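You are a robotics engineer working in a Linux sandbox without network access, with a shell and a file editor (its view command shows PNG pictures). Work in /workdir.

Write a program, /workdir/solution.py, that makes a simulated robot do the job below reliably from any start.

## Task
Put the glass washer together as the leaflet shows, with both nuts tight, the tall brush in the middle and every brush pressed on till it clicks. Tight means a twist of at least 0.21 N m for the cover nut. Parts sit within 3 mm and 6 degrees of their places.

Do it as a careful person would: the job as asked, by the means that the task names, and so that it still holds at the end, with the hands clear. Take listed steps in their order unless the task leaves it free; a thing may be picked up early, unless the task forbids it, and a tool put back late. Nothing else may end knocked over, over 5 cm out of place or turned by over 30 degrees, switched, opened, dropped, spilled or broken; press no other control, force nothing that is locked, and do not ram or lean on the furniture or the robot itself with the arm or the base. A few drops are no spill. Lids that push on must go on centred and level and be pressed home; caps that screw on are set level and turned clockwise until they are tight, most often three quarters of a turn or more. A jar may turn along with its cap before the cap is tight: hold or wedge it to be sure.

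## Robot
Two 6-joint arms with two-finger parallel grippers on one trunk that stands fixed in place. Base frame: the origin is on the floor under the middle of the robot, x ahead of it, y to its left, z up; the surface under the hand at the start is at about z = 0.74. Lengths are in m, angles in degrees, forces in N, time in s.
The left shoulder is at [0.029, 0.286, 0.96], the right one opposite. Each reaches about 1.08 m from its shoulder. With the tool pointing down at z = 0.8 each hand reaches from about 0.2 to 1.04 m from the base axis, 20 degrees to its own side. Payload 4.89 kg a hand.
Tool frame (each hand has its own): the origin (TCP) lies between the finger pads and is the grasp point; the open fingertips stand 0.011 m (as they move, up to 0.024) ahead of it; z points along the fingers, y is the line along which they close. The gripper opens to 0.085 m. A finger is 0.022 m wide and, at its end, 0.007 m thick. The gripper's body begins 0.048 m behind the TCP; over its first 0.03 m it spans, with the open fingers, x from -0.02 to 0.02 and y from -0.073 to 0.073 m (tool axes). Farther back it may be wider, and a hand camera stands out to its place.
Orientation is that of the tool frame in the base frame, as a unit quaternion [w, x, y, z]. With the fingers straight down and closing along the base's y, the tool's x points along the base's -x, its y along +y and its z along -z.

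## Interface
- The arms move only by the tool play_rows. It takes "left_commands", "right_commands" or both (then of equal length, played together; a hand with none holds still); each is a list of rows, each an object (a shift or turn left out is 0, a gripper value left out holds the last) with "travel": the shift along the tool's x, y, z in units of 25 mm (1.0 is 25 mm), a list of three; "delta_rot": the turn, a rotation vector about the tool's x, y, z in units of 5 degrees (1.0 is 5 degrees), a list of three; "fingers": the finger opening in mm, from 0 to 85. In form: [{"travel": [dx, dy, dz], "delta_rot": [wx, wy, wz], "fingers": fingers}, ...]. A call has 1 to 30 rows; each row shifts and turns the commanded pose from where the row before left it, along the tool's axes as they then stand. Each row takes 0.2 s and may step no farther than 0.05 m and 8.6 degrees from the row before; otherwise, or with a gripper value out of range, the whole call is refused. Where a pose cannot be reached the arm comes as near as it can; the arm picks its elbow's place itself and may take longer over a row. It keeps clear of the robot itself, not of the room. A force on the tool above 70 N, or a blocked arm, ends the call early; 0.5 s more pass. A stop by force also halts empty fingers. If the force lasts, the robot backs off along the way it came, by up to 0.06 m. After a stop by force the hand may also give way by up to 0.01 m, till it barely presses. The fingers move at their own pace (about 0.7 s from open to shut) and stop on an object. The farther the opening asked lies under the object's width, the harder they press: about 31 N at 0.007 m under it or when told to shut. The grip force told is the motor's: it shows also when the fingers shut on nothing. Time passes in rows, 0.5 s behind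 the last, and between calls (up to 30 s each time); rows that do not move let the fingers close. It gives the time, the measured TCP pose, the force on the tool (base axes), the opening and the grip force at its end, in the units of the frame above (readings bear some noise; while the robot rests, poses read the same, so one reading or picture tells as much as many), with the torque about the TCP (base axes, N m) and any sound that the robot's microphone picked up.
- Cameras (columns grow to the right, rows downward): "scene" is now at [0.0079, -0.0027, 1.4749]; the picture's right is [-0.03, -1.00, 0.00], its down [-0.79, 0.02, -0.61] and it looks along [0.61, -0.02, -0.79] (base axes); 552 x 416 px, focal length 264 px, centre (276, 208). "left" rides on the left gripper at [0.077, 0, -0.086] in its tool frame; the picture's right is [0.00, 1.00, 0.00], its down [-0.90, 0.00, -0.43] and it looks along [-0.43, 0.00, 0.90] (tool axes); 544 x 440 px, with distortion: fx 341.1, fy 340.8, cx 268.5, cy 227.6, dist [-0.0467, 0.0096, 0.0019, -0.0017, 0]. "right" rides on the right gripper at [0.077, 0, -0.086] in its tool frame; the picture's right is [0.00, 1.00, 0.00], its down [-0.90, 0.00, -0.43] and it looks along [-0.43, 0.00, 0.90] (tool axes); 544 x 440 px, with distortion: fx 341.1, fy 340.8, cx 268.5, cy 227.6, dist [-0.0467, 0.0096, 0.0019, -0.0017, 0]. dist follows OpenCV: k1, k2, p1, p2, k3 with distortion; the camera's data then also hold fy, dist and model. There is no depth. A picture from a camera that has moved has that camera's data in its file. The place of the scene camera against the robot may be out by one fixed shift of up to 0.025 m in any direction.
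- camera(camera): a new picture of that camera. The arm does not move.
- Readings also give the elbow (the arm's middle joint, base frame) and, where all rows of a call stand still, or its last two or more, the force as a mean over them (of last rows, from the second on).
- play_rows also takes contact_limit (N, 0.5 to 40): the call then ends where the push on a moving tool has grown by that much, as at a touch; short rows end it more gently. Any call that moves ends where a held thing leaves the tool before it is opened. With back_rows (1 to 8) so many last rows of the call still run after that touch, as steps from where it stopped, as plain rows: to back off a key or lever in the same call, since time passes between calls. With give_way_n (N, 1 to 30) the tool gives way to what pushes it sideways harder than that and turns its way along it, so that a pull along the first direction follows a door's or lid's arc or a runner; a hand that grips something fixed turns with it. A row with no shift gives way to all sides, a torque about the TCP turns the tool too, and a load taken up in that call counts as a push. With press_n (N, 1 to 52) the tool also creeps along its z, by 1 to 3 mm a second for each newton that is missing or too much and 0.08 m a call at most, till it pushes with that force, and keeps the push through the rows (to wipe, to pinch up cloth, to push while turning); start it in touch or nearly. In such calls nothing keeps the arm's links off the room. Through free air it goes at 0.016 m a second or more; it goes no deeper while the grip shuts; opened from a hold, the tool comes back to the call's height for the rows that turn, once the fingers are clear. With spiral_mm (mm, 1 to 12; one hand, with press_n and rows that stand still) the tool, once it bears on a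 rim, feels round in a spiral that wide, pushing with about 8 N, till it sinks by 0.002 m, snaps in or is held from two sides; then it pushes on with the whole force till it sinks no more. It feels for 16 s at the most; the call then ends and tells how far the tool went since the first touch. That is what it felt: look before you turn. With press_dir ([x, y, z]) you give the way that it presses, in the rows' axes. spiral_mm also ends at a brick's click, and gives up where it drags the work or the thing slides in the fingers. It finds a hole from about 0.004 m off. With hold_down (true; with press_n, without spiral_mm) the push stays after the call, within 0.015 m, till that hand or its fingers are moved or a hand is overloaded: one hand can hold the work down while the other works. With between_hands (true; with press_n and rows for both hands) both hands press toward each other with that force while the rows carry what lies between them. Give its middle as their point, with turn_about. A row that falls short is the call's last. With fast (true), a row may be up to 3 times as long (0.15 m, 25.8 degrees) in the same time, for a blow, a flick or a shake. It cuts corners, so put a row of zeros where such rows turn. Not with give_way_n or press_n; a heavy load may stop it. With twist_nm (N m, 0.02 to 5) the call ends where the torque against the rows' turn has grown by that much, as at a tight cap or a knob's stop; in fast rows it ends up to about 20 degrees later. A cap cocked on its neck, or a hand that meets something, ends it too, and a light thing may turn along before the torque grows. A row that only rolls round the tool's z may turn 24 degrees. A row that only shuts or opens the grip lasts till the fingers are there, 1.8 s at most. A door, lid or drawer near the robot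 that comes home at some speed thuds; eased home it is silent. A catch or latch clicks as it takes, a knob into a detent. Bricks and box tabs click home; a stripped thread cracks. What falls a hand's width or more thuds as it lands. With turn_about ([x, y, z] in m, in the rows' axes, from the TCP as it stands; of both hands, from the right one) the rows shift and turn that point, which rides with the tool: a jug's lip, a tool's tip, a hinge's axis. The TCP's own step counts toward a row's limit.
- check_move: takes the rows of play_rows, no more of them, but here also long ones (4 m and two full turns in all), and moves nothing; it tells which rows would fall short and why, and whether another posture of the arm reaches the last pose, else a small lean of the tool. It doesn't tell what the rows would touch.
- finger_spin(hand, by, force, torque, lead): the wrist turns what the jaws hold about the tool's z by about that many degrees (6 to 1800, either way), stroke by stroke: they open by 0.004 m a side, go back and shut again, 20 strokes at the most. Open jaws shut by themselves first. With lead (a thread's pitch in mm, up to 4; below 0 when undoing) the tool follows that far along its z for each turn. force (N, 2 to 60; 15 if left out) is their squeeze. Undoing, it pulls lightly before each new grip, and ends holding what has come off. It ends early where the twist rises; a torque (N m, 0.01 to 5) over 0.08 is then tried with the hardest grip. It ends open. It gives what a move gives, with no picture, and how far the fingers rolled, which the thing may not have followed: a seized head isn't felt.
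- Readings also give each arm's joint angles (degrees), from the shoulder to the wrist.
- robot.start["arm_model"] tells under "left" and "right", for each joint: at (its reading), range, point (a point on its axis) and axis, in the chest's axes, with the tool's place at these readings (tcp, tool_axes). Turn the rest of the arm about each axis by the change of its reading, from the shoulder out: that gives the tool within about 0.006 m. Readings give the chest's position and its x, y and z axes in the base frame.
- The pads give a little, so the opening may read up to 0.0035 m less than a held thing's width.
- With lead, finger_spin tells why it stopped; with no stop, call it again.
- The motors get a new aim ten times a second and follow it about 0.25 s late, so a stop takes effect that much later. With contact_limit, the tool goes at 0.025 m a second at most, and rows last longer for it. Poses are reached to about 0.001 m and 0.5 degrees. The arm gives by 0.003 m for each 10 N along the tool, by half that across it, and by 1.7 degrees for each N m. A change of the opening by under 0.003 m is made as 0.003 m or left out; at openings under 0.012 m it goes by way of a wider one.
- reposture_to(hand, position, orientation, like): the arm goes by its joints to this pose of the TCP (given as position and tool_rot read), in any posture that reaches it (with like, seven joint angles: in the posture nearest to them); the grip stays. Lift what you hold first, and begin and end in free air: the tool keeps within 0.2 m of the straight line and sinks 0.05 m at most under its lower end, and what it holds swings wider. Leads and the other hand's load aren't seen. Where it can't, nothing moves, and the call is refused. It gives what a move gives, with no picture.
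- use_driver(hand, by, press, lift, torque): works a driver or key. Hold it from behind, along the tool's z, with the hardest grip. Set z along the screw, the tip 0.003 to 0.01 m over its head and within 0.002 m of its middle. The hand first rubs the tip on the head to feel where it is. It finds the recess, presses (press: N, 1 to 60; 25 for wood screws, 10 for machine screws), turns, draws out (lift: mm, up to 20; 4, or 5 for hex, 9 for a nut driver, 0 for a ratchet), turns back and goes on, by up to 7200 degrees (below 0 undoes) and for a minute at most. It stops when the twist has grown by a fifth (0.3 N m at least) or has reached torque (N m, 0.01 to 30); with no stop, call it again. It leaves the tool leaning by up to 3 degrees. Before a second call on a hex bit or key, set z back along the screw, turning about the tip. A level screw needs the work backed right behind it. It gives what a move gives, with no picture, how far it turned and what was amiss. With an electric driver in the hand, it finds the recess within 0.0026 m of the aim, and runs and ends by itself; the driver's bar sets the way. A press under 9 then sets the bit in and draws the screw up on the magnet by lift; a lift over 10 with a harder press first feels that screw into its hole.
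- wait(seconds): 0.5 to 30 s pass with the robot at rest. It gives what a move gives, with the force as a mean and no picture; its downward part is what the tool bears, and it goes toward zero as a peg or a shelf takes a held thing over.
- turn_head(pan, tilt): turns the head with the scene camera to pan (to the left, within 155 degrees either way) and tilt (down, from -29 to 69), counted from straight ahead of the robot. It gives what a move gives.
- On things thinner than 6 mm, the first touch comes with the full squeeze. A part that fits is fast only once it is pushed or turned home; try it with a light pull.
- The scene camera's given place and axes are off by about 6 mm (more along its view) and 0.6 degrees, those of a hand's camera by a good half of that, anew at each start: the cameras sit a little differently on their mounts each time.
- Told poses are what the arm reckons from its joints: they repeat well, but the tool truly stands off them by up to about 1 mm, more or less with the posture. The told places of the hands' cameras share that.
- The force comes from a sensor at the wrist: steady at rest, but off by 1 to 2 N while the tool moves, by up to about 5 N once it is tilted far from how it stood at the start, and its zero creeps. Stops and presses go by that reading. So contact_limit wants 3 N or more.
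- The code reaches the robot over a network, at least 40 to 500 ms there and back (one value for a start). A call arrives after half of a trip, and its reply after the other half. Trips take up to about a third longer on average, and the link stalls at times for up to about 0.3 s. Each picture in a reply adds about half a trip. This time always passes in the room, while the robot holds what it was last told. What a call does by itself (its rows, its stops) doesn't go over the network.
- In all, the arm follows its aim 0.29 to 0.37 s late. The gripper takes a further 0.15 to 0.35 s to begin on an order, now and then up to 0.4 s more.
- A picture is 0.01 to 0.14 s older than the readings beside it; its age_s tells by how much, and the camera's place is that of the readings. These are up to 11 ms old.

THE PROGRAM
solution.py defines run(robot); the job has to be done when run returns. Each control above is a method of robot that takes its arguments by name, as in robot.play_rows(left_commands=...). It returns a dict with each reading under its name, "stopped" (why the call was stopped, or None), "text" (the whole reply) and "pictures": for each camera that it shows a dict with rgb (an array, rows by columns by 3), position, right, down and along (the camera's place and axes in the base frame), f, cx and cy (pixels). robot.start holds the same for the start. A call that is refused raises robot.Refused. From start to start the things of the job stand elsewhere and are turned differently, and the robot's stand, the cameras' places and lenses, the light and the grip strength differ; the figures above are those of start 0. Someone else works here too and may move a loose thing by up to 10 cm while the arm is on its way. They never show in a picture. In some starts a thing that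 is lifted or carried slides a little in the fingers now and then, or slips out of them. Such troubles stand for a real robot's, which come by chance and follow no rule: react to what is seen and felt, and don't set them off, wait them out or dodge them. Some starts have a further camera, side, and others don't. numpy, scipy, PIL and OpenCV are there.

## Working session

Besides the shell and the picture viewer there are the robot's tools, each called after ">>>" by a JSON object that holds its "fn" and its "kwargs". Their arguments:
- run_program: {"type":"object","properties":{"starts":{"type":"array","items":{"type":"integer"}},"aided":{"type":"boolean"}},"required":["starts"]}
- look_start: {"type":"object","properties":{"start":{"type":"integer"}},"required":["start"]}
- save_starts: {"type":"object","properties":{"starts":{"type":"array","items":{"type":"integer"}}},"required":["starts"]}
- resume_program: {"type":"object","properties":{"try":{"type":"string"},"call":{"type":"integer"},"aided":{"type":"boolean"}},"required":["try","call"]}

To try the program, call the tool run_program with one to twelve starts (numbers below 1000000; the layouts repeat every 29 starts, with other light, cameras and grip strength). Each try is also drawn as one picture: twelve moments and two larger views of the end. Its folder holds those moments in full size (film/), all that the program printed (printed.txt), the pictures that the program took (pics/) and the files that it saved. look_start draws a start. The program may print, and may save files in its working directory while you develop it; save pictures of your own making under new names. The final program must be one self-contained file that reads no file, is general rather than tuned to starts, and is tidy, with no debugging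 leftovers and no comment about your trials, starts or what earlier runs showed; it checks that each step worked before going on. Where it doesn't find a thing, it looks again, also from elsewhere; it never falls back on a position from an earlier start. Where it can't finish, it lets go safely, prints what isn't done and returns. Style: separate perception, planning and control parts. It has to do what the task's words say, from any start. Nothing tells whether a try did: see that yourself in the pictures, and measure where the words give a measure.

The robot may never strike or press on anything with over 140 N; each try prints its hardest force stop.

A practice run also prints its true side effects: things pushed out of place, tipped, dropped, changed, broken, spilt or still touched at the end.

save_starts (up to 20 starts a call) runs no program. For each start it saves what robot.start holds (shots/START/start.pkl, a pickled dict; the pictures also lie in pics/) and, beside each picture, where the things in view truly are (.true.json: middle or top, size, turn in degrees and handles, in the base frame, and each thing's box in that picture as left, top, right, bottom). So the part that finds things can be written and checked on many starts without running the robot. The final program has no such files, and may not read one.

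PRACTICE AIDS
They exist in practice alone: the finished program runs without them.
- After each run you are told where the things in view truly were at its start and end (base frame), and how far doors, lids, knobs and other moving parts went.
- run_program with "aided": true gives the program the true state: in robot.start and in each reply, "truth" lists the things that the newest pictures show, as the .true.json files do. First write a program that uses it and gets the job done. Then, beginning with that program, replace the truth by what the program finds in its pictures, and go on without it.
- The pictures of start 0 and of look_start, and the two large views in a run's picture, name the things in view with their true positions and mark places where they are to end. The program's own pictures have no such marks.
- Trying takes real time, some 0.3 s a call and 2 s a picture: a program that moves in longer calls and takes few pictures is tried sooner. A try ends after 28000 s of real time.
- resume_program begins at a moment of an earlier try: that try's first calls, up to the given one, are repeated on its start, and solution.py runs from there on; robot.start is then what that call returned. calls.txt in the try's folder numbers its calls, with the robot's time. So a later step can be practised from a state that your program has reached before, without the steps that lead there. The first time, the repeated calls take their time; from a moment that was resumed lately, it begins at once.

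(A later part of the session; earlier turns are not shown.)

View /tmp/s.png

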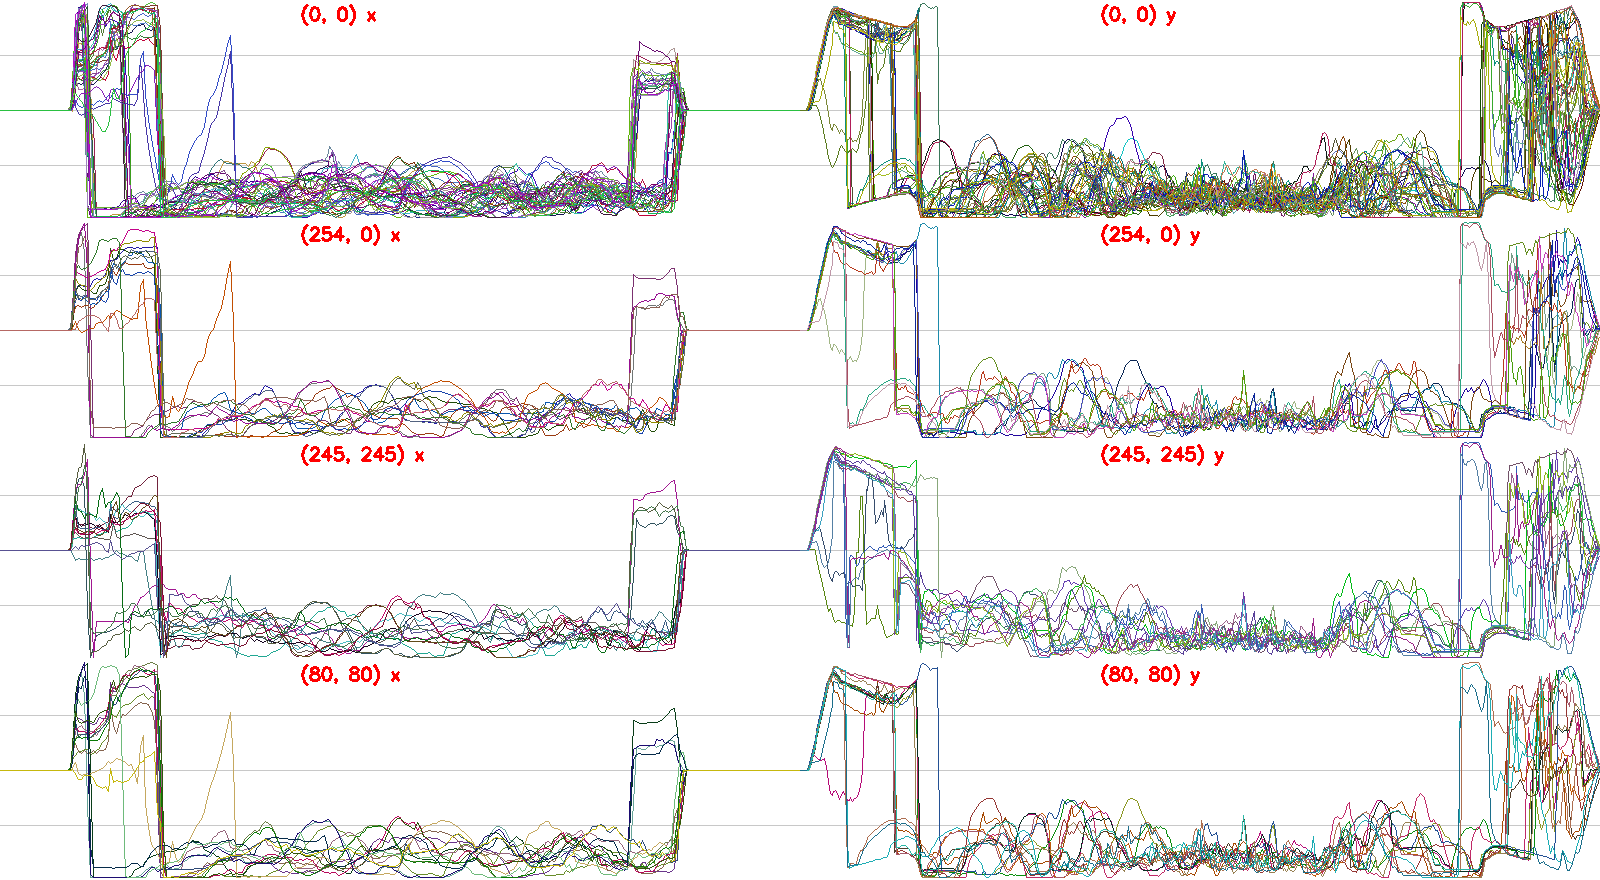

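```bash
cd /workdir; md5sum solution.py solution_v8_final.py.bak; wc -l src/*; cat src/p2_perception.py
```

```text
bc2a14a3485514481bc7923530a946d8  solution.py
bc2a14a3485514481bc7923530a946d8  solution_v8_final.py.bak
   30 src/p0_head.py
  113 src/p1_geometry.py
  204 src/p1b_shapes.py
  311 src/p2_perception.py
  172 src/p2b_search.py
  440 src/p3_planning.py
  178 src/p4_control.py
  456 src/p5_job.py
 1904 total


# ======================================================================================
# Perception
# ======================================================================================

# For each paint, in the order in which they are looked for: the mix of red, green and blue in which
# it stands out, and the least step in that mix, as a share of the brightness, that counts as its edge.
PAINTS = {"paper": ((0.0, 1.0, 0.0), 0.05), "teal": ((-1.0, 0.5, 0.5), 0.12), "black": ((0.0, -0.5, -0.5), 0.25),
          "cream": ((0.0, 1.0, 0.0), 0.05), "ivory": ((0.7, 0.6, -1.0), 0.05), "yellow": ((0.5, 0.5, -1.0), 0.10)}
EDGE_STEP = 0.0046      # outlines are sampled at the pitch of the gears' teeth


def told_camera(picture):
    u, _, vt = np.linalg.svd(np.array([picture["right"], picture["down"], picture["along"]]).T)
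    return Frame(picture["position"], u @ vt)


class Mount:
    """What is learnt about one hand camera: how it sits on the hand, and its colour cast."""

    def __init__(self, picture, tool):
        self.on_tool = tool.inverse @ told_camera(picture)
        self.error = np.zeros(6)
        self.white = np.ones(3)

    def balance(self, views):
        """Takes the commonest near-grey colour in the views, the table's, for grey."""
        pixels = np.vstack([cv2.blur(v.rgb, (5, 5))[~v.hidden][::7] for v in views]).astype(float)
        pixels = pixels[(pixels.min(axis=1) > 70) & (pixels.max(axis=1) < 245)]
        tints = np.log(pixels / pixels[:, 1:2])
        grey = np.zeros(3)
        for width in (0.3, 0.12, 0.06):
            near = np.abs(tints - grey).max(axis=1) < width
            grey = np.median(tints[near], axis=0) if near.any() else grey
        self.white = np.exp(grey)


@dataclass
class Edges:
    """Points on a thing's outline, in its frame, and where a picture shows them."""
    points: np.ndarray
    normals: np.ndarray
    pixels: np.ndarray
    slack: np.ndarray           # in pixels: how closely the two can be expected to agree
    found: np.ndarray
    seen: float


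class View:
    """One picture from a hand camera."""

    def __init__(self, picture, mount, gap):
        self.rgb, self.mount, self.gap = np.asarray(picture["rgb"]), mount, gap
        self.told = told_camera(picture)
        self.focal = np.array([picture["f"], picture["fy"]])
        self.centre = np.array([picture["cx"], picture["cy"]])
        self.distortion = picture["dist"]

    @property
    def camera(self):
        return self.told.nudged(self.mount.error)

    @property
    def tool(self):
        return self.told @ self.mount.on_tool.inverse

    def project(self, points, camera=None):
        """Pixels and depths."""
        local = (camera or self.camera).inverse(points)
        depth = np.maximum(local[..., 2], 0.01)
        x, y = np.clip(np.moveaxis(local[..., :2], -1, 0) / depth, -3, 3)
        k1, k2, p1, p2, k3 = self.distortion
        r2 = np.minimum(x * x + y * y, 2.0)
        gain = 1 + r2 * (k1 + r2 * (k2 + r2 * k3))
        bent = np.stack([x * gain + 2 * p1 * x * y + p2 * (r2 + 2 * x * x),
                         y * gain + 2 * p2 * x * y + p1 * (r2 + 2 * y * y)], axis=-1)
        return bent * self.focal + self.centre, depth

    def silhouette(self, solids, margin=0):
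        mask = np.zeros(self.rgb.shape[:2], np.uint8)
        camera = self.camera
        for solid in solids:
            pixels, depth = self.project(solid, camera)
            if depth.max() > 0.01:
                hull = cv2.convexHull(np.round(pixels).astype(np.int32))
                cv2.fillConvexPoly(mask, hull, 1)
                cv2.polylines(mask, [hull], True, 1, 2 * margin + 1)
        return mask > 0

    @cached_property
    def hidden(self):
        """Where the picture tells nothing: behind the fingers, and where it is washed out."""
        fingers = self.silhouette([self.tool(solid) for solid in [*finger_solids(self.gap), PALM]], 5)
        return fingers | ndimage.minimum_filter(self.rgb.min(axis=2) > 245, 9)

    def covered(self, things):
        return self.hidden | self.silhouette([solid for thing in things for solid in thing.solids], 1)

    @staticmethod
    def sample(image, pixels, outside=0):
        maps = np.ascontiguousarray(pixels, np.float32).reshape(len(pixels), -1, 2)
        values = cv2.remap(image.astype(np.float32, copy=False), maps, None, cv2.INTER_LINEAR,
                           borderValue=(outside,) * 4)
        return values.reshape(pixels.shape[:-1] + image.shape[2:])

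    @cached_property
    def colours(self):
        return (self.rgb / self.mount.white).astype(np.float32)

    @cached_property
    def painted(self):
        """For each paint, the pixels that have it."""
        red, green, blue = np.moveaxis(cv2.GaussianBlur(self.colours, (0, 0), 1.0) + 4, -1, 0)
        grey = (np.abs(red / green - 1) < 0.06) & (np.abs(blue / green - 1) < 0.06)
        plain = ndimage.minimum_filter(green, 21) > 0.8 * ndimage.maximum_filter(green, 21)
        table = self._level(green, grey & plain & ~self.hidden & (green > 0.35 * np.percentile(green, 75)))
        warmth = 1 - 2 * blue / (red + green)
        lightness = np.where(red > table, red / table + 2 * np.maximum(warmth, 0), 0)
        clipped = self.rgb[..., 1] > 250
        teal = (red < 0.76 * green) & (green > 0.25 * table)
        return {"beyond": ((np.abs(warmth) > 0.12) | (green < 0.7 * table)) & ~teal & ~clipped,
                "paper": ((lightness > 1.27) | clipped) & (warmth < 0.3),
                "teal": teal,
                "black": green + blue < 0.9 * table,
                "cream": ((lightness > 1.13) | clipped) & (warmth < 0.24),
                "ivory": (warmth > 0.08) & (warmth < 0.3) & (red > 0.7 * table),
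                "yellow": (warmth > 0.24) & (green - blue > 0.22 * table)}

    @staticmethod
    def _level(brightness, chosen):
        """The brightness of the chosen pixels, spread smoothly over the whole picture."""
        def spread(values, width):
            coarse = cv2.resize(values.astype(np.float32), None, fx=1 / 8, fy=1 / 8,
                                interpolation=cv2.INTER_AREA)
            return cv2.GaussianBlur(coarse, (0, 0), width) + 0.02 * cv2.GaussianBlur(coarse, (0, 0), 4 * width)
        level = (spread(brightness * chosen, 3) + 1e-6 * np.median(brightness)) / (spread(chosen, 3) + 1e-6)
        return cv2.resize(level, brightness.shape[::-1])

    def _loops(self, thing):
        """The thing's outlines as closed lines in its frame; 1 for an outer one, -1 for a hole."""
        for face in thing.shape.faces:
            local = (self.camera.inverse @ thing.frame)(face)
            flat = (1000 * local[:, :2] / np.maximum(local[:, 2:], 0.01)).astype(np.float32)
            yield face[cv2.convexHull(flat, returnPoints=False).ravel()], 1, face
        for x, y, radius in thing.shape.holes:
            face = thing.shape.faces[0]
            yield circle(radius, face[:, 2].max(), (x, y)), -1, face

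    def _outline(self, thing, covered):
        """The outline points that can show, the outward normals there, and their share of all."""
        points, normals, spans, total = [], [], [], 0
        for loop, sign, face in self._loops(thing):
            loop = np.vstack([loop, loop[:1]])
            pixels, depth = self.project(thing.frame(loop))
            lengths = np.linalg.norm(np.diff(pixels, axis=0), axis=1) * depth[1:] / self.focal[0]
            along = np.r_[0, np.cumsum(lengths)]
            marks = np.linspace(0, along[-1], 2 * int(np.clip(along[-1] / EDGE_STEP, 16, 200)) + 1)
            samples = np.stack([np.interp(marks, along, loop[:, k]) for k in range(3)], axis=1)
            shown = self.project(thing.frame(samples))[0]
            span = np.diff(shown[::2], axis=0)
            normal = unit(span[:, ::-1] * [1, -1] + 1e-9)
            normal *= sign * np.sign(np.sum(normal * (shown[1::2] - shown.mean(axis=0))))
            others = [thing.frame(other) for other in [*thing.shape.faces, *thing.shape.screens] if other is not face]
            probes = shown[1::2, None] + normal[:, None] * np.array([[-2.0], [3.0]])
            free = self.sample(covered | self.silhouette(others), probes, outside=1).max(axis=1) == 0
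            points.append(samples[1::2][free]), normals.append(normal[free]), spans.append(span[free])
            total += len(free)
        points = np.vstack(points)
        return points, np.vstack(normals), np.vstack(spans), len(points) / total

    def edges(self, thing, reach, covered):
        """Looks for the thing's edges within that reach of where they are expected."""
        points, normals, spans, seen = self._outline(thing, covered)
        if len(points) < 3:
            return None
        pixels, depth = self.project(thing.frame(points))
        scale = self.focal[0] / np.median(depth)
        blur = np.hypot(0.8, thing.shape.rough * scale)
        reach = max(reach * scale, 2.0)
        offsets = np.arange(-np.ceil(reach + 3 * blur), np.ceil(reach + 3 * blur) + 0.1, 0.5)
        grid = (pixels[:, None, None] + normals[:, None, None] * offsets[:, None, None]
                + spans[:, None, None] * np.linspace(-0.4, 0.4, 5)[:, None])
        colours = self.sample(self.colours, np.clip(grid, 0, np.array(self.rgb.shape[1::-1]) - 1)).mean(axis=2)
        mix, least = PAINTS[thing.shape.paint]
        drop = -ndimage.gaussian_filter1d(colours @ mix, 2 * blur, order=1, mode="nearest") * 5 * blur
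        blocked = ndimage.maximum_filter1d(self.sample(covered, grid[:, :, 2], outside=1), 5) > 0
        peaks = (drop == ndimage.maximum_filter1d(drop, 3)) & ~blocked & (np.abs(offsets) <= reach)
        best = np.argmax(peaks * drop * np.exp(-0.5 * (offsets / reach) ** 2), axis=1).clip(1, len(offsets) - 2)
        rows = np.arange(len(best))
        before, top, after = (drop[rows, best + k] for k in (-1, 0, 1))
        shift = offsets[best] + 0.25 * (after - before) / np.maximum(2 * top - before - after, 1e-6)
        brightness = ndimage.maximum_filter1d(colours[..., 1], int(8 * blur))[rows, best]
        found = peaks[rows, best] & (top > least * (brightness + 10))
        slack = np.full(len(points), np.hypot(0.5, 0.35 * thing.shape.rough * scale))
        return Edges(points, normals, pixels + normals * (shift * found)[:, None], slack, found, seen)


def misfit(view, edges, frame, camera=None):
    """How far the outline lies from the edges in the picture, in units of their slack."""
    pixels = view.project(frame(edges.points), camera)[0]
    return (np.sum((pixels - edges.pixels) * edges.normals, axis=1) / edges.slack)[edges.found]


def robust_step(residuals, start, spread, tolerance):
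    """Parameters that make the residuals small, each held toward 0 within its spread."""
    spread = np.asarray(spread, float)
    free = np.flatnonzero(spread)
    here = residuals(start)
    slopes = np.stack([(residuals(start + 1e-5 * np.eye(len(start))[k]) - here) / 1e-5 * spread[k]
                       for k in free], axis=1)
    step = np.zeros(len(free))
    for width in tolerance * np.array([4, 3, 2, 1.5, 1, 1]):
        weighted = slopes.T / (1 + ((here + slopes @ step) / width) ** 2)
        step = -np.linalg.solve(weighted @ slopes + np.eye(len(free)), weighted @ here + start[free] / spread[free])
    result = start.copy()
    result[free] += step * spread[free]
    return result


ON_TABLE = (0.02, 0.02, 0, 0, 0, 0.2)       # how a thing may move: shifts, then turns in radians
NEAR = 0.003


def settle(guess, views, covered, spread, about, reach):
    """The thing moved, in the axes of the frame `about`, till its outline matches edges within that reach."""
    relative = about.inverse @ guess.frame
    change, thing = np.zeros(6), Thing(guess.shape, guess.frame)
    for span in (reach, reach / 2, reach / 4, 0.002):
        looks = [(view, view.edges(thing, max(span, 0.002), mask)) for view, mask in zip(views, covered)]
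        looks = [(view, edges) for view, edges in looks if edges is not None]
        if sum(edges.found.sum() for _, edges in looks) < 6:
            return Thing(guess.shape, guess.frame, 0.0, sum(edges.seen for _, edges in looks))

        def residuals(trial):
            return np.concatenate([misfit(view, edges, about.nudged(trial) @ relative) for view, edges in looks])
        change = robust_step(residuals, change, spread, max(1.0, span / NEAR))
        thing.frame = about.nudged(change) @ relative
    thing.score = np.sum(np.abs(residuals(change)) < 3.5) / sum(len(edges.points) for _, edges in looks)
    thing.seen = sum(edges.seen for _, edges in looks)
    return thing


def may_hide(other, thing, view):
    """A thing astray may rest on another, which then hides none of it. The plane between the two tells."""
    if not thing.astray:
        return True
    points = other.points
    nearest = points[np.linalg.norm(points - thing.middle, axis=1).argmin()]
    return np.dot(view.camera.origin - nearest, thing.middle - nearest) < 0


def fit(guess, views, others=(), spread=ON_TABLE, about=None, reach=0.012):
    """The thing as the views show it. Edges near the guess are tried first: a far one may be another's."""
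    if about is None and guess.shape.round and abs(guess.frame.axes[2, 2]) > 0.9:
        spread = (*spread[:5], 0)
    covered = [view.covered([other for other in others if may_hide(other, guess, view)]) for view in views]
    about = about or Frame(guess.middle)
    model = Thing(TUMBLED.get(guess.shape, guess.shape), guess.frame) if guess.tumbled else guess
    best = settle(model, views, covered, spread, about, NEAR)
    if best.score <= 0.9 and reach > NEAR:
        best = max(best, settle(model, views, covered, spread, about, reach), key=lambda thing: thing.score)
    return replace(best, shape=guess.shape)


def fit_washer(guess, view, others):
    """The cover has some play, so the outline of the base itself has the last word."""
    whole, shape = fit(guess, [view], others), guess.shape
    bare = replace(shape, faces=shape.faces[:1], screens=(*shape.screens, *shape.faces[1:]))
    base = fit(Thing(bare, whole.frame), [view], others, (0.001, 0.001, 0, 0, 0, 0.005), reach=NEAR)
    return replace(whole, frame=base.frame)


def fit_load(load, view, play):
    """The thing in the fingers, in the tool's frame. A brush may have swung about the line between the pads."""
    shape = LIFTED_GEAR if load.shape is GEAR else load.shape
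    fits = []
    for swing in (0, -12, 12, -24, 24, -36, 36, -48, 48) if load.shape in BRUSHES else [0]:
        guess = Thing(shape, view.tool @ Frame([0, 0, 0], turn("y", swing)) @ load.frame)
        fits.append((fit(guess, [view], spread=play, about=view.tool), 0.15 if swing else 0.0))
    best = max(fits, key=lambda pair: pair[0].score - pair[1])[0]
    return replace(best, shape=load.shape, frame=view.tool.inverse @ best.frame)


def calibrate(mount, base, views):
    """Finds how the camera sits on its hand, and the base, from views of the base near, far and all round."""
    spread = [0.02, 0.02, 0, 0, 0, 0.1, 0.004, 0.004, 0.004, 0.01, 0.01, 0.01]
    change = np.r_[np.zeros(6), mount.error]
    for reach in (0.012, 0.006, 0.003, 0.002, 0.002):
        thing = Thing(base.shape, base.frame.nudged(change[:6]))
        looks = [(view, view.edges(thing, reach, view.hidden)) for view in views]

        def residuals(trial):
            return np.concatenate([misfit(view, edges, base.frame.nudged(trial[:6]), view.told.nudged(trial[6:]))
                                   for view, edges in looks if edges is not None])
        change = robust_step(residuals, change, spread, max(1.0, reach / NEAR))
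        mount.error = change[6:]
    return Thing(base.shape, base.frame.nudged(change[:6]))


def turn_to_studs(base, views):
    """The turn, none or a quarter, that lays the base's x through its studs. Its outline does not tell."""
    def steel_share(quarter):
        tips = (base.frame @ quarter)([[x, y, z] for x, y in STUDS for z in (0.049, 0.051, 0.053)])
        votes = []
        for view in views:
            pixels = view.project(tips)[0]
            on_base = view.silhouette(base.solids[:1]) & ~view.hidden
            votes += list(view.sample(view.painted["teal"], pixels)[view.sample(on_base, pixels) == 1] < 0.5)
        return np.mean(votes) if votes else 0.5
    return max((upright(0, 0, 0), upright(0, 0, 0, 90)), key=steel_share)
```

```bash
cd /workdir; cat src/p2b_search.py; cat src/p3_planning.py
```

```text
# --------------------------------------------------------------------------------------
# Searching: the views are laid onto a level grid, and footprints are matched against it.
# --------------------------------------------------------------------------------------

CELL = 0.004
GRID = np.stack(np.meshgrid(np.arange(0.10, 1.20, CELL), np.arange(-0.85, 0.85, CELL), indexing="ij"), axis=-1)


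@dataclass
class Stance:
    """A way in which a shape can rest on the table."""
    frame: Frame                # over the middle of the footprint, from the table's top
    footprint: np.ndarray
    level: float                # the height at which the footprint shows
    yaws: tuple = (0,)
    twins: tuple = (0,)         # turns that leave the footprint as it is, but not the thing


def stances(shape):
    flat, square = Frame([0, 0, 0]), range(0, 90, 6)
    if shape is LEAFLET:
        yield Stance(Frame([-0.006, 0, 0]), box((-0.004, 0.004), (-0.21, 0.21), [0]), 0.0, range(-40, 41, 2))
    elif shape is COVER:
        yield Stance(flat, shape.faces[0], 0.004, square, (0, 90))
    elif shape is GEAR:
        yield Stance(flat, circle(0.034), 0.010)
    elif shape is NUT:
        yield Stance(flat, circle(0.014), 0.012)
    elif shape in BRUSHES:
        lying = Frame([-shape.height / 2, 0, BRUSH_RADIUS], turn("y", 90))
        footprint = box((0.005 - shape.height / 2, shape.height / 2 - 0.005), (-0.025, 0.025), [0])
        yield Stance(lying, footprint, BRUSH_RADIUS, range(0, 180, 12), (0, 180))
        yield Stance(flat, circle(0.024), 0.45 * shape.height)
    else:
        yield Stance(flat, shape.faces[0], shape.faces[-1][:, 2].max() - 0.004, square)


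def paint_map(views, paint, z, others):
    """For each cell at that height: 1 if the views show the paint there, -1 if not, 0 if unseen."""
    points = np.dstack([GRID, np.full(GRID.shape[:2], z)])
    votes, count = 0, 0
    for view in views:
        pixels = view.project(points)[0]
        shown = ~view.covered(others)
        votes = votes + view.sample(shown * (2.0 * view.painted[paint] - 1), pixels)
        count = count + view.sample(shown, pixels)
    return votes / np.maximum(count, 1)


def footprint_template(footprint, yaw):
    half = int(np.linalg.norm(footprint[:, :2], axis=1).max() / CELL) + 6
    corners = (footprint @ turn("z", yaw).T)[:, 1::-1] / CELL + half
    inside = np.zeros((2 * half + 1,) * 2, np.uint8)
    cv2.fillConvexPoly(inside, cv2.convexHull(np.round(corners * 16).astype(np.int32)), 1, shift=4)
    distance = ndimage.distance_transform_edt(1 - inside)
    around = (distance > 1) & (distance <= 4)
    return (inside / inside.sum() - around / around.sum()).astype(np.float32) / 2


def proposals(shape, count, views, others, heights=(TABLE,)):
    """That many rough guesses for each stance of the shape, resting at one of those heights."""
    for stance in stances(shape):
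        maps = {z: paint_map(views, shape.paint, z + stance.level, others) for z in heights}
        trials = list(product(heights, stance.yaws))
        matches = np.array([cv2.filter2D(maps[z], -1, footprint_template(stance.footprint, yaw),
                                         borderType=cv2.BORDER_CONSTANT) for z, yaw in trials])
        best = matches.max(axis=0)
        peaks = np.argwhere((best > 0.3) & (best == ndimage.maximum_filter(best, 9)))
        for i, j in sorted(peaks, key=lambda peak: -best[tuple(peak)])[:count]:
            z, yaw = trials[matches[:, i, j].argmax()]
            for extra in stance.twins:
                yield Thing(shape, upright(*GRID[i, j], z, yaw + extra) @ stance.frame, best[i, j])


def overlapping(one, other):
    """Whether the middle of either lies within the other's footprint."""
    def covers(thing, point):
        hull = cv2.convexHull(np.vstack(thing.solids)[:, :2].astype(np.float32))
        return cv2.pointPolygonTest(hull, tuple(map(float, point[:2])), True) > -0.005
    return covers(one, other.middle) or covers(other, one.middle)


def fit_by_hand(guess, views, others):
    """Views are fitted together only where they agree: from one hand, with its camera calibrated."""
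    exact, groups = guess.shape is not LEAFLET, {}
    for view in views:
        groups.setdefault(view.mount if exact and view.mount.error.any() else view, []).append(view)
    fits = [fit(guess, group, others, reach=0.012 if exact else 0.03) for group in groups.values()]
    seen = sum(thing.seen for thing in fits)
    score = sum(thing.score * thing.seen for thing in fits) / max(seen, 1e-9)
    return Thing(guess.shape, max(fits, key=lambda thing: thing.score * thing.seen).frame, score, seen)


def sureness(thing):
    return thing.score * thing.seen / (thing.seen + 0.15)


def search(wanted, views, known=(), hints=()):
    """The things that the views show beside the known ones, of each shape as many as are wanted at most.

    Hints are further guesses to try. What is found in one paint masks the search in the next.
    """
    found = []
    for paint in PAINTS:
        others, shapes = [*known, *found], [shape for shape in wanted if shape.paint == paint]
        guesses = [hint for hint in hints if hint.shape in shapes]
        guesses += [guess for shape in shapes for guess in proposals(shape, wanted[shape] + 10, views, others)]
        fits = [fit_by_hand(guess, views, others) for guess in guesses]
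        for thing in sorted(fits, key=sureness, reverse=True):
            wanting = sum(other.shape is thing.shape for other in found) < wanted[thing.shape]
            if wanting and sureness(thing) > 0.62 and not any(overlapping(thing, other) for other in [*known, *found]):
                found.append(thing)
    return found


# --------------------------------------------------------------------------------------
# A part that has fallen may rest any way up, and on other things.
# --------------------------------------------------------------------------------------

def taken(thing, known):
    """Whether one of the known things is where this one would be."""
    return any(np.linalg.norm(thing.middle - other.middle) < 0.02 for other in known if other.shape is thing.shape)


def suspects(shape, views, known):
    """Rough guesses at where a thing of that shape rests, on the table or above it, the best first."""
    lookalikes = [thing for thing in known if thing.shape.paint in (shape.paint, "paper")]
    guesses = proposals(shape, 30, views, lookalikes, TABLE + np.arange(0, 0.08, 0.012))
    return sorted((guess for guess in guesses if not taken(guess, known)), key=lambda guess: -guess.score)


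def tipped(guess):
    """The guess as it is, and tipped over in many ways."""
    centre = Frame(guess.frame(guess.shape.faces[0].mean(axis=0)))
    tilts = {NUT: [45, 90, 135], GEAR: [20, 55, 90, 122]}.get(guess.shape, [20])
    for tilt, yaw in [(0, 0), *product(tilts, range(0, 360, 45))]:
        tip = Frame([0, 0, 0], turn("z", yaw) @ turn("y", tilt) @ turn("z", -yaw))
        yield Thing(guess.shape, centre @ tip @ centre.inverse @ guess.frame)


def fit_freely(guess, views, others):
    """A nut keeps its tilt, for its outline is too nearly round to tell it."""
    if guess.shape is NUT:
        return fit(guess, views, others, (0.02, 0.02, 0.02, 0, 0, 0.3))
    spread = (0.02, 0.02, 0.02, 0.3, 0.3, 0 if guess.shape.round else 0.2)
    return fit(guess, views, others, spread, Frame(guess.middle, guess.frame.axes))


def right_way_up(nut):
    """A nut has the same outline upside down, but then it seems to be sunk into the table or the cover."""
    if not nut.tumbled and any(0.0015 < level - nut.floor < 0.007 for level in (TABLE, TABLE + COVER_TOP)):
        return replace(nut, frame=nut.frame @ Frame([0, 0, 2 * WAISTS[NUT]], turn("y", 180)))
    return nut


def possible(thing, known):
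    """Nothing sinks into the table or into its like, and a gear does not rest on its shaft alone."""
    balanced = thing.shape is GEAR and thing.frame.tilt > 130
    return thing.floor > TABLE - 0.007 and not balanced and not taken(thing, known)


def search_astray(hint, views, known):
    """The thing like the hint and near it, however it rests, or None."""
    shape = hint.shape
    guesses = [guess for guess in suspects(shape, views, known) if np.linalg.norm(guess.middle - hint.middle) < 0.08]
    fits = [fit_freely(start, views, known) for guess in [hint, *guesses[:3]] for start in tipped(guess)]
    fits = sorted((thing for thing in fits if possible(thing, known)), key=sureness)
    fits = [fit_freely(thing, views, known) for thing in fits[-4:]]
    best = max((thing for thing in fits if thing.shows(0.65, 0.6)), key=sureness, default=None)
    return right_way_up(best) if best and shape is NUT else best


# ======================================================================================
# Planning
# ======================================================================================

class Arm:
    """The kinematics of one arm, from the robot's own model."""
    LINK_RADIUS = 0.055
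    SPARE = np.radians([6.5] * 6 + [1.5])       # the joints keep this far from the ends of their ranges

    def __init__(self, start, side):
        model = start["arm_model"][side]
        chest = Frame(start["chest position"], np.array(start["chest axes"]).T)
        self.points = chest(model["point"])
        self.axes = np.array(model["axis"]) @ chest.axes.T
        self.tool = chest @ Frame(model["tcp"], np.array(model["tool_axes"]).T)
        self.yaw = pose_of(self.tool, 0.0)[3]
        self.limits = np.radians(np.array(model["range"]).T - model["at"])
        self.moving = self.axes.any(axis=1)
        self.readings = np.array(model["at"])
        self.refused = []       # poses that the robot could not reach after all

    def rough_yaw(self, readings):
        """The tool's yaw at these joint readings, good enough to count its whole turns."""
        return self.yaw + self.axes[[0, -1], 2] @ (readings - self.readings)[[0, -1]]

    def _forward(self, angles):
        """Joint places, joint axes, tool places and tool axes for rows of joint turns."""
        rotation, shift = np.tile(np.eye(3), (len(angles), 1, 1)), np.zeros((len(angles), 3))
        places, axes = [], []
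        for point, axis, angle in zip(self.points, self.axes, angles.T):
            places.append(rotation @ point + shift)
            axes.append(rotation @ axis)
            rotation = rotation @ Rotation.from_rotvec(np.outer(angle, axis)).as_matrix()
            shift = places[-1] - rotation @ point
        return np.stack(places, 1), np.stack(axes, 1), rotation @ self.tool.origin + shift, rotation @ self.tool.axes

    def solve(self, poses):
        """For each pose: whether the arm reaches it, and points along its forearm and wrist."""
        wanted = np.array([tool_frame(p).axes for p in poses])
        angles = np.zeros((len(poses), len(self.points)))
        angles[:, -1] = np.radians(poses[:, 3] - self.yaw) * self.axes[-1, 2]
        for _ in range(14):
            places, axes, tool, tool_axes = self._forward(angles)
            error = np.c_[poses[:, :3] - tool, Rotation.from_matrix(wanted @ tool_axes.swapaxes(1, 2)).as_rotvec()]
            slopes = np.concatenate([np.cross(axes, tool[:, None] - places), axes], axis=2)
            step = slopes @ np.linalg.solve(slopes.swapaxes(1, 2) @ slopes + 1e-4 * np.eye(6), error[..., None])
            angles += step[..., 0] / np.maximum(np.abs(step).max(axis=1) / 0.4, 1)
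        within = np.minimum(angles - self.limits[0], self.limits[1] - angles) > self.SPARE
        reached = (np.abs(error).max(axis=1) < 0.001) & within[:, self.moving].all(axis=1)
        for refused in self.refused:
            reached &= ~alike(poses, refused)
        joints = np.concatenate([places[:, 3:6], (tool - 0.24 * tool_axes[..., 2])[:, None]], axis=1)
        links = np.linspace(joints[:, :-1], joints[:, 1:], 8, axis=2)
        return reached, links.reshape(len(poses), -1, 3)


def body_of(gap, load=None):
    """Points on the hand and on its load, in the tool's frame."""
    hand = hand_points(round(gap, 3))
    return hand if load is None else np.vstack([hand, load.points[::3]])


def inland(point):
    """Whether what falls there stays on the table and within reach."""
    return 0.33 < point[0] < 0.85 and abs(point[1]) < 0.55


def ways(start, goal, height_cost):
    """Waypoints up, across and down, straight or by one corner, the cheapest first."""
    corners = np.vstack([circle(radius, centre=goal[:2], count=12) for radius in (0.2, 0.3)])
    options = []
    for z in np.arange(min(start[2], goal[2]), 1.25, 0.025):
        first, last = at_height(start, max(start[2], z)), at_height(goal, max(goal[2], z))
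        options.append((z, [start, first, last, goal]))
        for corner in filter(inland, corners):
            before, after = (np.linalg.norm(corner[:2] - end[:2]) for end in (start, goal))
            via = np.r_[corner[:2], (first + (last - first) * before / (before + after))[2:]]
            options.append((z, [start, first, via, last, goal]))

    def cost(option):
        z, way = option
        return np.linalg.norm(np.diff(way, axis=0)[:, :3], axis=1).sum() + height_cost * z + 0.05 * len(way)
    return [way for _, way in sorted(options, key=cost)]


def poses_along(way, shift, angle):
    """Poses after the first waypoint, no farther apart than that. Each leg has one at least."""
    poses = []
    for start, end in zip(way, way[1:]):
        count = max(np.linalg.norm(end[:3] - start[:3]) / shift, np.abs(end[3:] - start[3:]).sum() / angle, 1)
        poses += list(np.linspace(start, end, int(np.ceil(count)) + 1)[1:])
    return np.array(poses)


class Space:
    """The room that an arm has among some points."""
    AMPLE, CLEAR = 0.03, 0.022

    def __init__(self, arm, points):
        self.arm, self.tree = arm, cKDTree(points)

    def _distance(self, points, limit=AMPLE):
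        return np.minimum(self.tree.query(points, distance_upper_bound=limit)[0], limit).min(axis=-1)

    def _arm_room(self, poses):
        reached, links = self.arm.solve(poses)
        return reached, self._distance(links, self.AMPLE + Arm.LINK_RADIUS) - Arm.LINK_RADIUS

    def room(self, poses, body):
        """How near the arm and the body on its tool come to a point at these poses; -1 if out of reach."""
        reached, arm_room = self._arm_room(np.array(poses))
        return min(*arm_room, *(self._distance(tool_frame(p)(body)) for p in poses)) if reached.all() else -1.0

    def best(self, options):
        """Of (cost, poses, body, choice) options, the choice with the best balance of room and cost."""
        best, best_merit = None, -np.inf
        for cost, poses, body, choice in sorted(options, key=lambda option: option[0]):
            if -cost <= best_merit:
                break
            room = self.room(poses, body)
            merit = min(room / 0.015 - 1, 0) - cost
            if room > 0.002 and merit > best_merit:
                best, best_merit = choice, merit
< truncated lines 298-339 >
    """How a kind of part is held and put on."""
    width: float        # between the pads
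    height: float       # of the grip from above, over the part's foot
    opening: float      # of the fingers on their way to it
    release: float      # of the fingers as they leave it on the washer
    entry: float        # this far above its seat, it meets the tip of its pin, stud or shaft
    rest: float         # it has gone on once it is less than this above its seat
    play: tuple         # how it may move between the fingers: shifts, then turns in radians
    pace: float = 0.55  # of the hand that carries it; slower for a wide part, whose edge may dip and snag


HANDLING = {GEAR: Handling(0.018, 0.037, 0.040, 0.036, 0.021, 0.007, (0.004, 0.001, 0.004, 0, 0, 0)),
            COVER: Handling(0.012, 0.031, 0.034, 0.030, 0.046, 0.008, (0.003, 0.001, 0.004, 0.02, 0.02, 0.02), 0.15),
            NUT: Handling(0.029, 0.0265, 0.046, 0.044, 0.017, 0.012, (0.003, 0.001, 0.003, 0, 0, 0)),
            **{brush: Handling(0.052, brush.height - 0.022, 0.072, 0.066, 0.018, 0.0125,
                               (0.0015, 0.0005, 0.002, 0.005, 0.005, 0)) for brush in BRUSHES}}
SIDE_PLAY = (0.004, 0, 0.004, 0, 0.03, 0)
SIDE_GRIP = 0.070       # a lying brush is taken this far from its top, which leaves the top free
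LEAN = 40               # any more, and the camera would come too near the table
YAWS = np.arange(-195, 196, 15)


@dataclass
class Grip:
    """How a hand takes a thing: it comes along its fingers from `approach` away."""
    pose: np.ndarray
    opening: float
    approach: float

    @property
    def above(self):
        return advanced(self.pose, -self.approach)

    @property
    def way(self):
        return np.linspace(self.pose, self.above, 4)

    def is_like(self, other):
        apart = np.abs(self.pose - other.pose) @ [1, 1, 0, 0.0005, 0.001, 0.001]
        return apart < 0.008 and self.opening == other.opening


def whole_turns(yaw, period=360):
    """The angles like this one that a wrist may have."""
    return [angle for angle in wrap(yaw, period) + np.arange(-360, 361, period) if abs(angle) < 250]


def slanted(tool_pose, usual, axis):
    """A tool pose that suits a thing whose axis is as usual, swung round to suit this axis."""
    return pose_of(Frame(tool_pose[:3], swung(usual, axis) @ tool_frame(tool_pose).axes), tool_pose[3])


def top_grips(thing):
    """The cover is taken by one of its ribs, anything else round its axis."""
    handling = HANDLING[thing.shape]
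    ribs, yaws = ((-0.07, 0.07), whole_turns(thing.frame.yaw, 180)) if thing.shape is COVER else ([0], YAWS)
    for rib, yaw, pitch in product(ribs, yaws, (0, -10, 10, -18, 18)):
        place = thing.frame([0, rib, handling.height + abs(pitch) / 8000])
        yield abs(yaw) / 900 + abs(pitch) / 40, slanted(pose(place, yaw, pitch), UP, thing.frame.axes[:, 2])


def side_grips(brush):
    """Grips near the top, or facing the foot, leave the other hand no room: they serve to move the brush."""
    axis = brush.frame.axes[:, 2]
    shifts = {0: 0, 0.012: 0.06, 0.024: 0.12, -0.02: 1.2, -0.04: 1.3}
    leans = [(0, 0), *((lean, 0) for lean in (12, -12, 25, -25)), *((0, lean) for lean in (12, -12, 25, -25))]
    for shift, skew, lean, facing in product(shifts, (0, -4, 4, -7, 7), leans, (0, 180)):
        place = brush.frame([0, 0, brush.shape.height - SIDE_GRIP - shift]) + 0.002 * UP
        cost = max(shifts[shift], facing / 150) + abs(skew) / 25 + abs(sum(lean)) / 20
        for yaw in whole_turns(heading(axis) + facing + skew):
            yield cost, slanted(pose(place, yaw, *lean), axis * (1 - UP), axis)


def righting_grips(thing):
    """At best the fingers close across the axis and lean toward its top, so that leaning back sets it up."""
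    handling = HANDLING[thing.shape]
    axis, waist = thing.frame.axes[:, 2], thing.frame([0, 0, WAISTS.get(thing.shape, thing.shape.height / 2)])
    yaws = whole_turns(heading(axis), 15 if thing.shape is NUT else 180)
    for yaw, pitch in product(yaws, np.linspace(-LEAN, LEAN, 7)):
        ahead, across, _ = axis @ turn("z", yaw)
        if pitch * ahead < 0.01:
            grip = advanced(pose(waist, yaw, pitch), 0.0075 - fingertip(handling.width))
            lowest = tool_frame(grip)(np.vstack(finger_solids(handling.width)))[:, 2].min()
            cost = abs(yaw) / 900 + 0.6 * (1 - abs(pitch) / LEAN) + 2 * min(abs(across), 1.3 - abs(across))
            yield cost, raised(grip, max(thing.floor + 0.003 - lowest, 0))


def grips(thing):
    """The ways to take a thing, each with a cost. Leaning and narrow ones serve where room or reach is short."""
    handling = HANDLING[thing.shape]
    kind = side_grips if thing.lies else righting_grips if thing.tumbled else top_grips
    approach = 0.075 if thing.lies else 0.09 if thing.shape is COVER else 0.06
    for cost, grip in kind(thing):
        yield cost, Grip(grip, handling.opening, approach)
        yield cost + (0.1 if thing.lies else 0.4), Grip(grip, handling.opening - 0.010, approach)


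def between_pads(load):
    """A brush shifted till its axis passes midway between the pads."""
    foot, axis = load.frame.origin, load.frame.axes[:, 2]
    nearest = foot - axis * np.dot(foot, axis)
    return Thing(load.shape, Frame(foot - nearest * [0, 1, 0], load.frame.axes))


def held_by_top(shape):
    return Thing(shape, Frame([0, 0, HANDLING[shape].height], turn("y", 180)))


def posing(load, target, yaw, pitch=0.0, roll=0.0):
    """The tool pose, near those angles, that brings the load, given in the tool's frame, to the target."""
    axes = tool_frame(pose([0, 0, 0], yaw, pitch, roll)).axes
    axes = swung(axes @ load.frame.axes[:, 2], target.axes[:, 2]) @ axes
    if load.shape is COVER:
        axes = turn("z", wrap(target.yaw - heading(axes @ load.frame.axes[:, 0]), 180)) @ axes
    return pose_of(Frame(target.origin - axes @ load.frame.origin, axes), yaw)


def taking_pose(side, brush):
    """Where that hand takes a brush by its top, which the other hand holds slanting up toward it."""
    swing = heading(brush.frame.axes[:, 2]) - 90 * SIDES[side]
    return posing(held_by_top(brush.shape), brush.frame, swing, 0, -45 * SIDES[side])


# --------------------------------------------------------------------------------------
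# The scene
# --------------------------------------------------------------------------------------

TABLE_TOP = box(np.arange(0.2, 1.1, 0.01), np.arange(-0.75, 0.75, 0.01), [TABLE])


class Scene:
    """What stands where, and which moves of the hands fit among it."""
    HANDOVER_GAP, HANDOVER_APPROACH = 0.080, 0.08

    def __init__(self):
        self.loose = []         # the things on the table, but for the washer
        self.base = {}          # the washer's frame as each arm reckons it
        self.filled = []        # the seats that have their part
        self.failed = []        # the poses of grips that came to nothing

    def washer_shape(self, but=None):
        return washer_shape(*(seat for seat in self.filled if seat is not but))

    def washer(self, hand, but=None):
        return Thing(self.washer_shape(but), self.base[hand.side])

    def things(self, hand, but=None):
        washer = [self.washer(hand, but)] if self.base else []
        return [*washer, *(thing for thing in self.loose if thing is not but)]

    def pieces(self, hand, but=None):
        """The things, with the washer taken apart."""
        parts = [Thing(seat.shape, self.seat_frame(hand, seat)) for seat in self.filled]
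        return [Thing(washer_shape(), self.base[hand.side]), *parts, *self.things(hand, but)[1:]]

    def add(self, hand, thing):
        """Takes note of a part. If it has fallen right onto a seat it stays there, unless it needs pressing."""
        for seat in SEATS:
            if seat.shape is thing.shape and seat not in self.filled and seat.shape not in BRUSHES:
                off = self.seat_frame(hand, seat).inverse @ thing.frame
                if off.tilt < 7 and np.hypot(*off.origin[:2]) < 0.004 and off.origin[2] < HANDLING[seat.shape].rest:
                    self.filled.append(seat)
                    return
        self.loose.append(thing)

    def stock(self):
        """How many things of each shape should be on the table."""
        return Counter([LEAFLET, self.washer_shape(), *(seat.shape for seat in SEATS if seat not in self.filled)])

    def move_washer(self, hand, frame):
        """Takes note that, as this hand reckons, the washer now stands there."""
        self.base = self.base or dict.fromkeys(SIDES, frame)
        old = self.base[hand.side]
        change = upright(*frame.origin, old.yaw + wrap(frame.yaw - old.yaw, 90)) @ old.inverse
        self.base = {side: change @ base for side, base in self.base.items()}

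    def seat_frame(self, hand, seat):
        return self.base[hand.side] @ seat.frame

    def space(self, hand, but=None, above=TABLE, further=()):
        points = np.vstack([np.zeros((0, 3)), *(thing.points for thing in self.things(hand, but)), *further])
        return Space(hand.arm, points[points[:, 2] >= above])

    def plan_route(self, hand, other, goal, gap):
        """A load is carried low, so that it comes to no harm if it falls."""
        space = self.space(hand, further=[TABLE_TOP, tool_frame(other.aim)(body_of(other.gap, other.load))])
        return space.route(hand.aim, goal, body_of(gap, hand.load), 8.0 if hand.load else 0.1)

    def plan_grip(self, hand, thing, like=None):
        """The best grip for that hand, and its merit; `like` is one to keep to if it still serves."""
        options = []
        for cost, grip in grips(thing):
            cost += 0.5 * sum(alike(grip.pose, failed) for failed in self.failed)
            cost += 0 if like is None else np.abs(grip.pose - like.pose) @ [2, 2, 0, 0.01, 0.01, 0.01]
            if thing.shape is not COVER or self._can_place(hand, thing, grip):
                options.append((cost, grip.way, body_of(grip.opening), grip))
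        return self.space(hand, thing).best(options)

    def _can_place(self, hand, thing, grip):
        """What is lying or astray does not go to its seat in this grip."""
        load = Thing(thing.shape, tool_frame(grip.pose).inverse @ thing.frame)
        return thing.lies or thing.astray or self.plan_placing(hand, load, grip.pose[3], thing)[0] is not None

    def plan_pick(self, hands, things):
        """Which of these things to take next, with which hand and how."""
        plans = []
        for thing, hand in product(things, hands):
            grip, merit = self.plan_grip(hand, thing)
            across = max(-SIDES[hand.side] * thing.middle[1], -0.05)
            way = np.linalg.norm(hand.aim[:2] - thing.middle[:2])
            plans.append((merit - 3 * across - 0.2 * way, thing, hand, grip))
        for _, thing, hand, grip in sorted(plans, key=lambda plan: -plan[0]):
            if grip and self._can_place(hand, thing, grip):
                return thing, hand, grip
        return None

    def plan_placing(self, hand, load, near_yaw, but=None):
        """The free seat for the load and the yaw at which the hand best sets it there, and their merit."""
        seats = [seat for seat in SEATS if seat.shape is load.shape and seat not in self.filled]
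        body, options = body_of(HANDLING[load.shape].release), []
        for seat in seats if self.filled else seats[:1]:
            place = self.seat_frame(hand, seat)
            for yaw in whole_turns(posing(load, place, 0.0)[3], 180) if load.shape is COVER else YAWS:
                way = [raised(posing(load, place, yaw), height) for height in (0, 0.03, 0.06)]
                options.append(((abs(yaw - near_yaw) + abs(yaw)) / 900, way, body, (seat, yaw)))
        return self.space(hand, but, TABLE + seats[0].frame.origin[2] + 0.002).best(options)

    def plan_tightening(self, hands, seat):
        """A hand, the first if it serves, and its pose round the nut, where it has room to turn."""
        plans = []
        for rank, hand in enumerate(hands):
            place = self.seat_frame(hand, seat)([0, 0, HANDLING[NUT].height + 0.0025])
            options = [(rank / 4 + abs(yaw - 15) / 900, [pose(place, yaw + by) for by in range(-185, 16, 25)],
                        body_of(HANDLING[NUT].opening), (hand, pose(place, yaw))) for yaw in YAWS]
            plans.append(self.space(hand, seat, TABLE + seat.frame.origin[2] + 0.002).best(options))
        return max(plans, key=lambda plan: plan[1])[0]

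    def plan_handover(self, giver, taker):
        """The giver's pose at a free spot low over the table, with the brush slanting up toward the taker."""
        def cost(spot):
            x, y, lift, swing = spot
            way = sum(np.linalg.norm(end[:2] - [x, y]) for end in (giver.aim, self.base[taker.side].origin))
            return way + abs(x - 0.58) + abs(y) + 8 * lift + abs(swing) / 150

        if giver.load.frame([0, 0, giver.load.shape.height])[0] > -0.055:
            return None
        spaces = [self.space(hand, further=[TABLE_TOP]) for hand in (giver, taker)]
        bodies = body_of(self.HANDOVER_GAP, giver.load), body_of(self.HANDOVER_GAP)
        spots = product(np.arange(0.42, 0.8, 0.04), np.arange(-0.36, 0.37, 0.04), (0, 0.05, 0.12, 0.22), (0, -30, 30))
        for x, y, lift, swing in sorted(spots, key=cost):
            yaw = swing - 90 * SIDES[giver.side]
            brush = Thing(giver.load.shape, upright(x, y, TABLE + 0.045 + lift, yaw) @ Frame([0, 0, 0], turn("y", 45)))
            poses = posing(giver.load, brush.frame, yaw, 45), taking_pose(taker.side, brush)
            if all(space.room([p, advanced(p, -self.HANDOVER_APPROACH)], body) > Space.CLEAR
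                   for space, p, body in zip(spaces, poses, bodies)):
                apart = Space(taker.arm, tool_frame(poses[0])(body_of(self.HANDOVER_GAP))).room(poses[1:], bodies[1])
                return poses[0] if apart > 0.004 else None
        return None

    def plan_put_down(self, hand):
        """The pose that sets the load down as nearly right as can be, at a free spot toward the middle."""
        load, options = hand.load, []
        body = body_of(HANDLING[load.shape].opening, load)
        for yaw in hand.aim[3] + np.array([0, -90, 90]):
            axes = tool_frame(pose([0, 0, 0], yaw)).axes
            axis = axes @ load.frame.axes[:, 2]
            axes = swung(axis, axis * (1 - UP) if load.lies else UP, LEAN) @ axes
            spot = pose_of(Frame(UP * (TABLE - (load.points @ axes[2]).min()), axes), yaw)
            for x, y in product(np.arange(0.38, 0.82, 0.03), np.arange(-0.51, 0.52, 0.03)):
                spot = np.r_[x, y, spot[2:]]
                cost = np.hypot(*spot[:2] - hand.aim[:2]) + 0.7 * np.hypot(x - 0.58, y) + abs(yaw - hand.aim[3]) / 450
                options.append((cost, [spot, raised(spot, 0.04), advanced(spot, -0.06)], body, spot))
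        return self.space(hand).best(options)[0]
```

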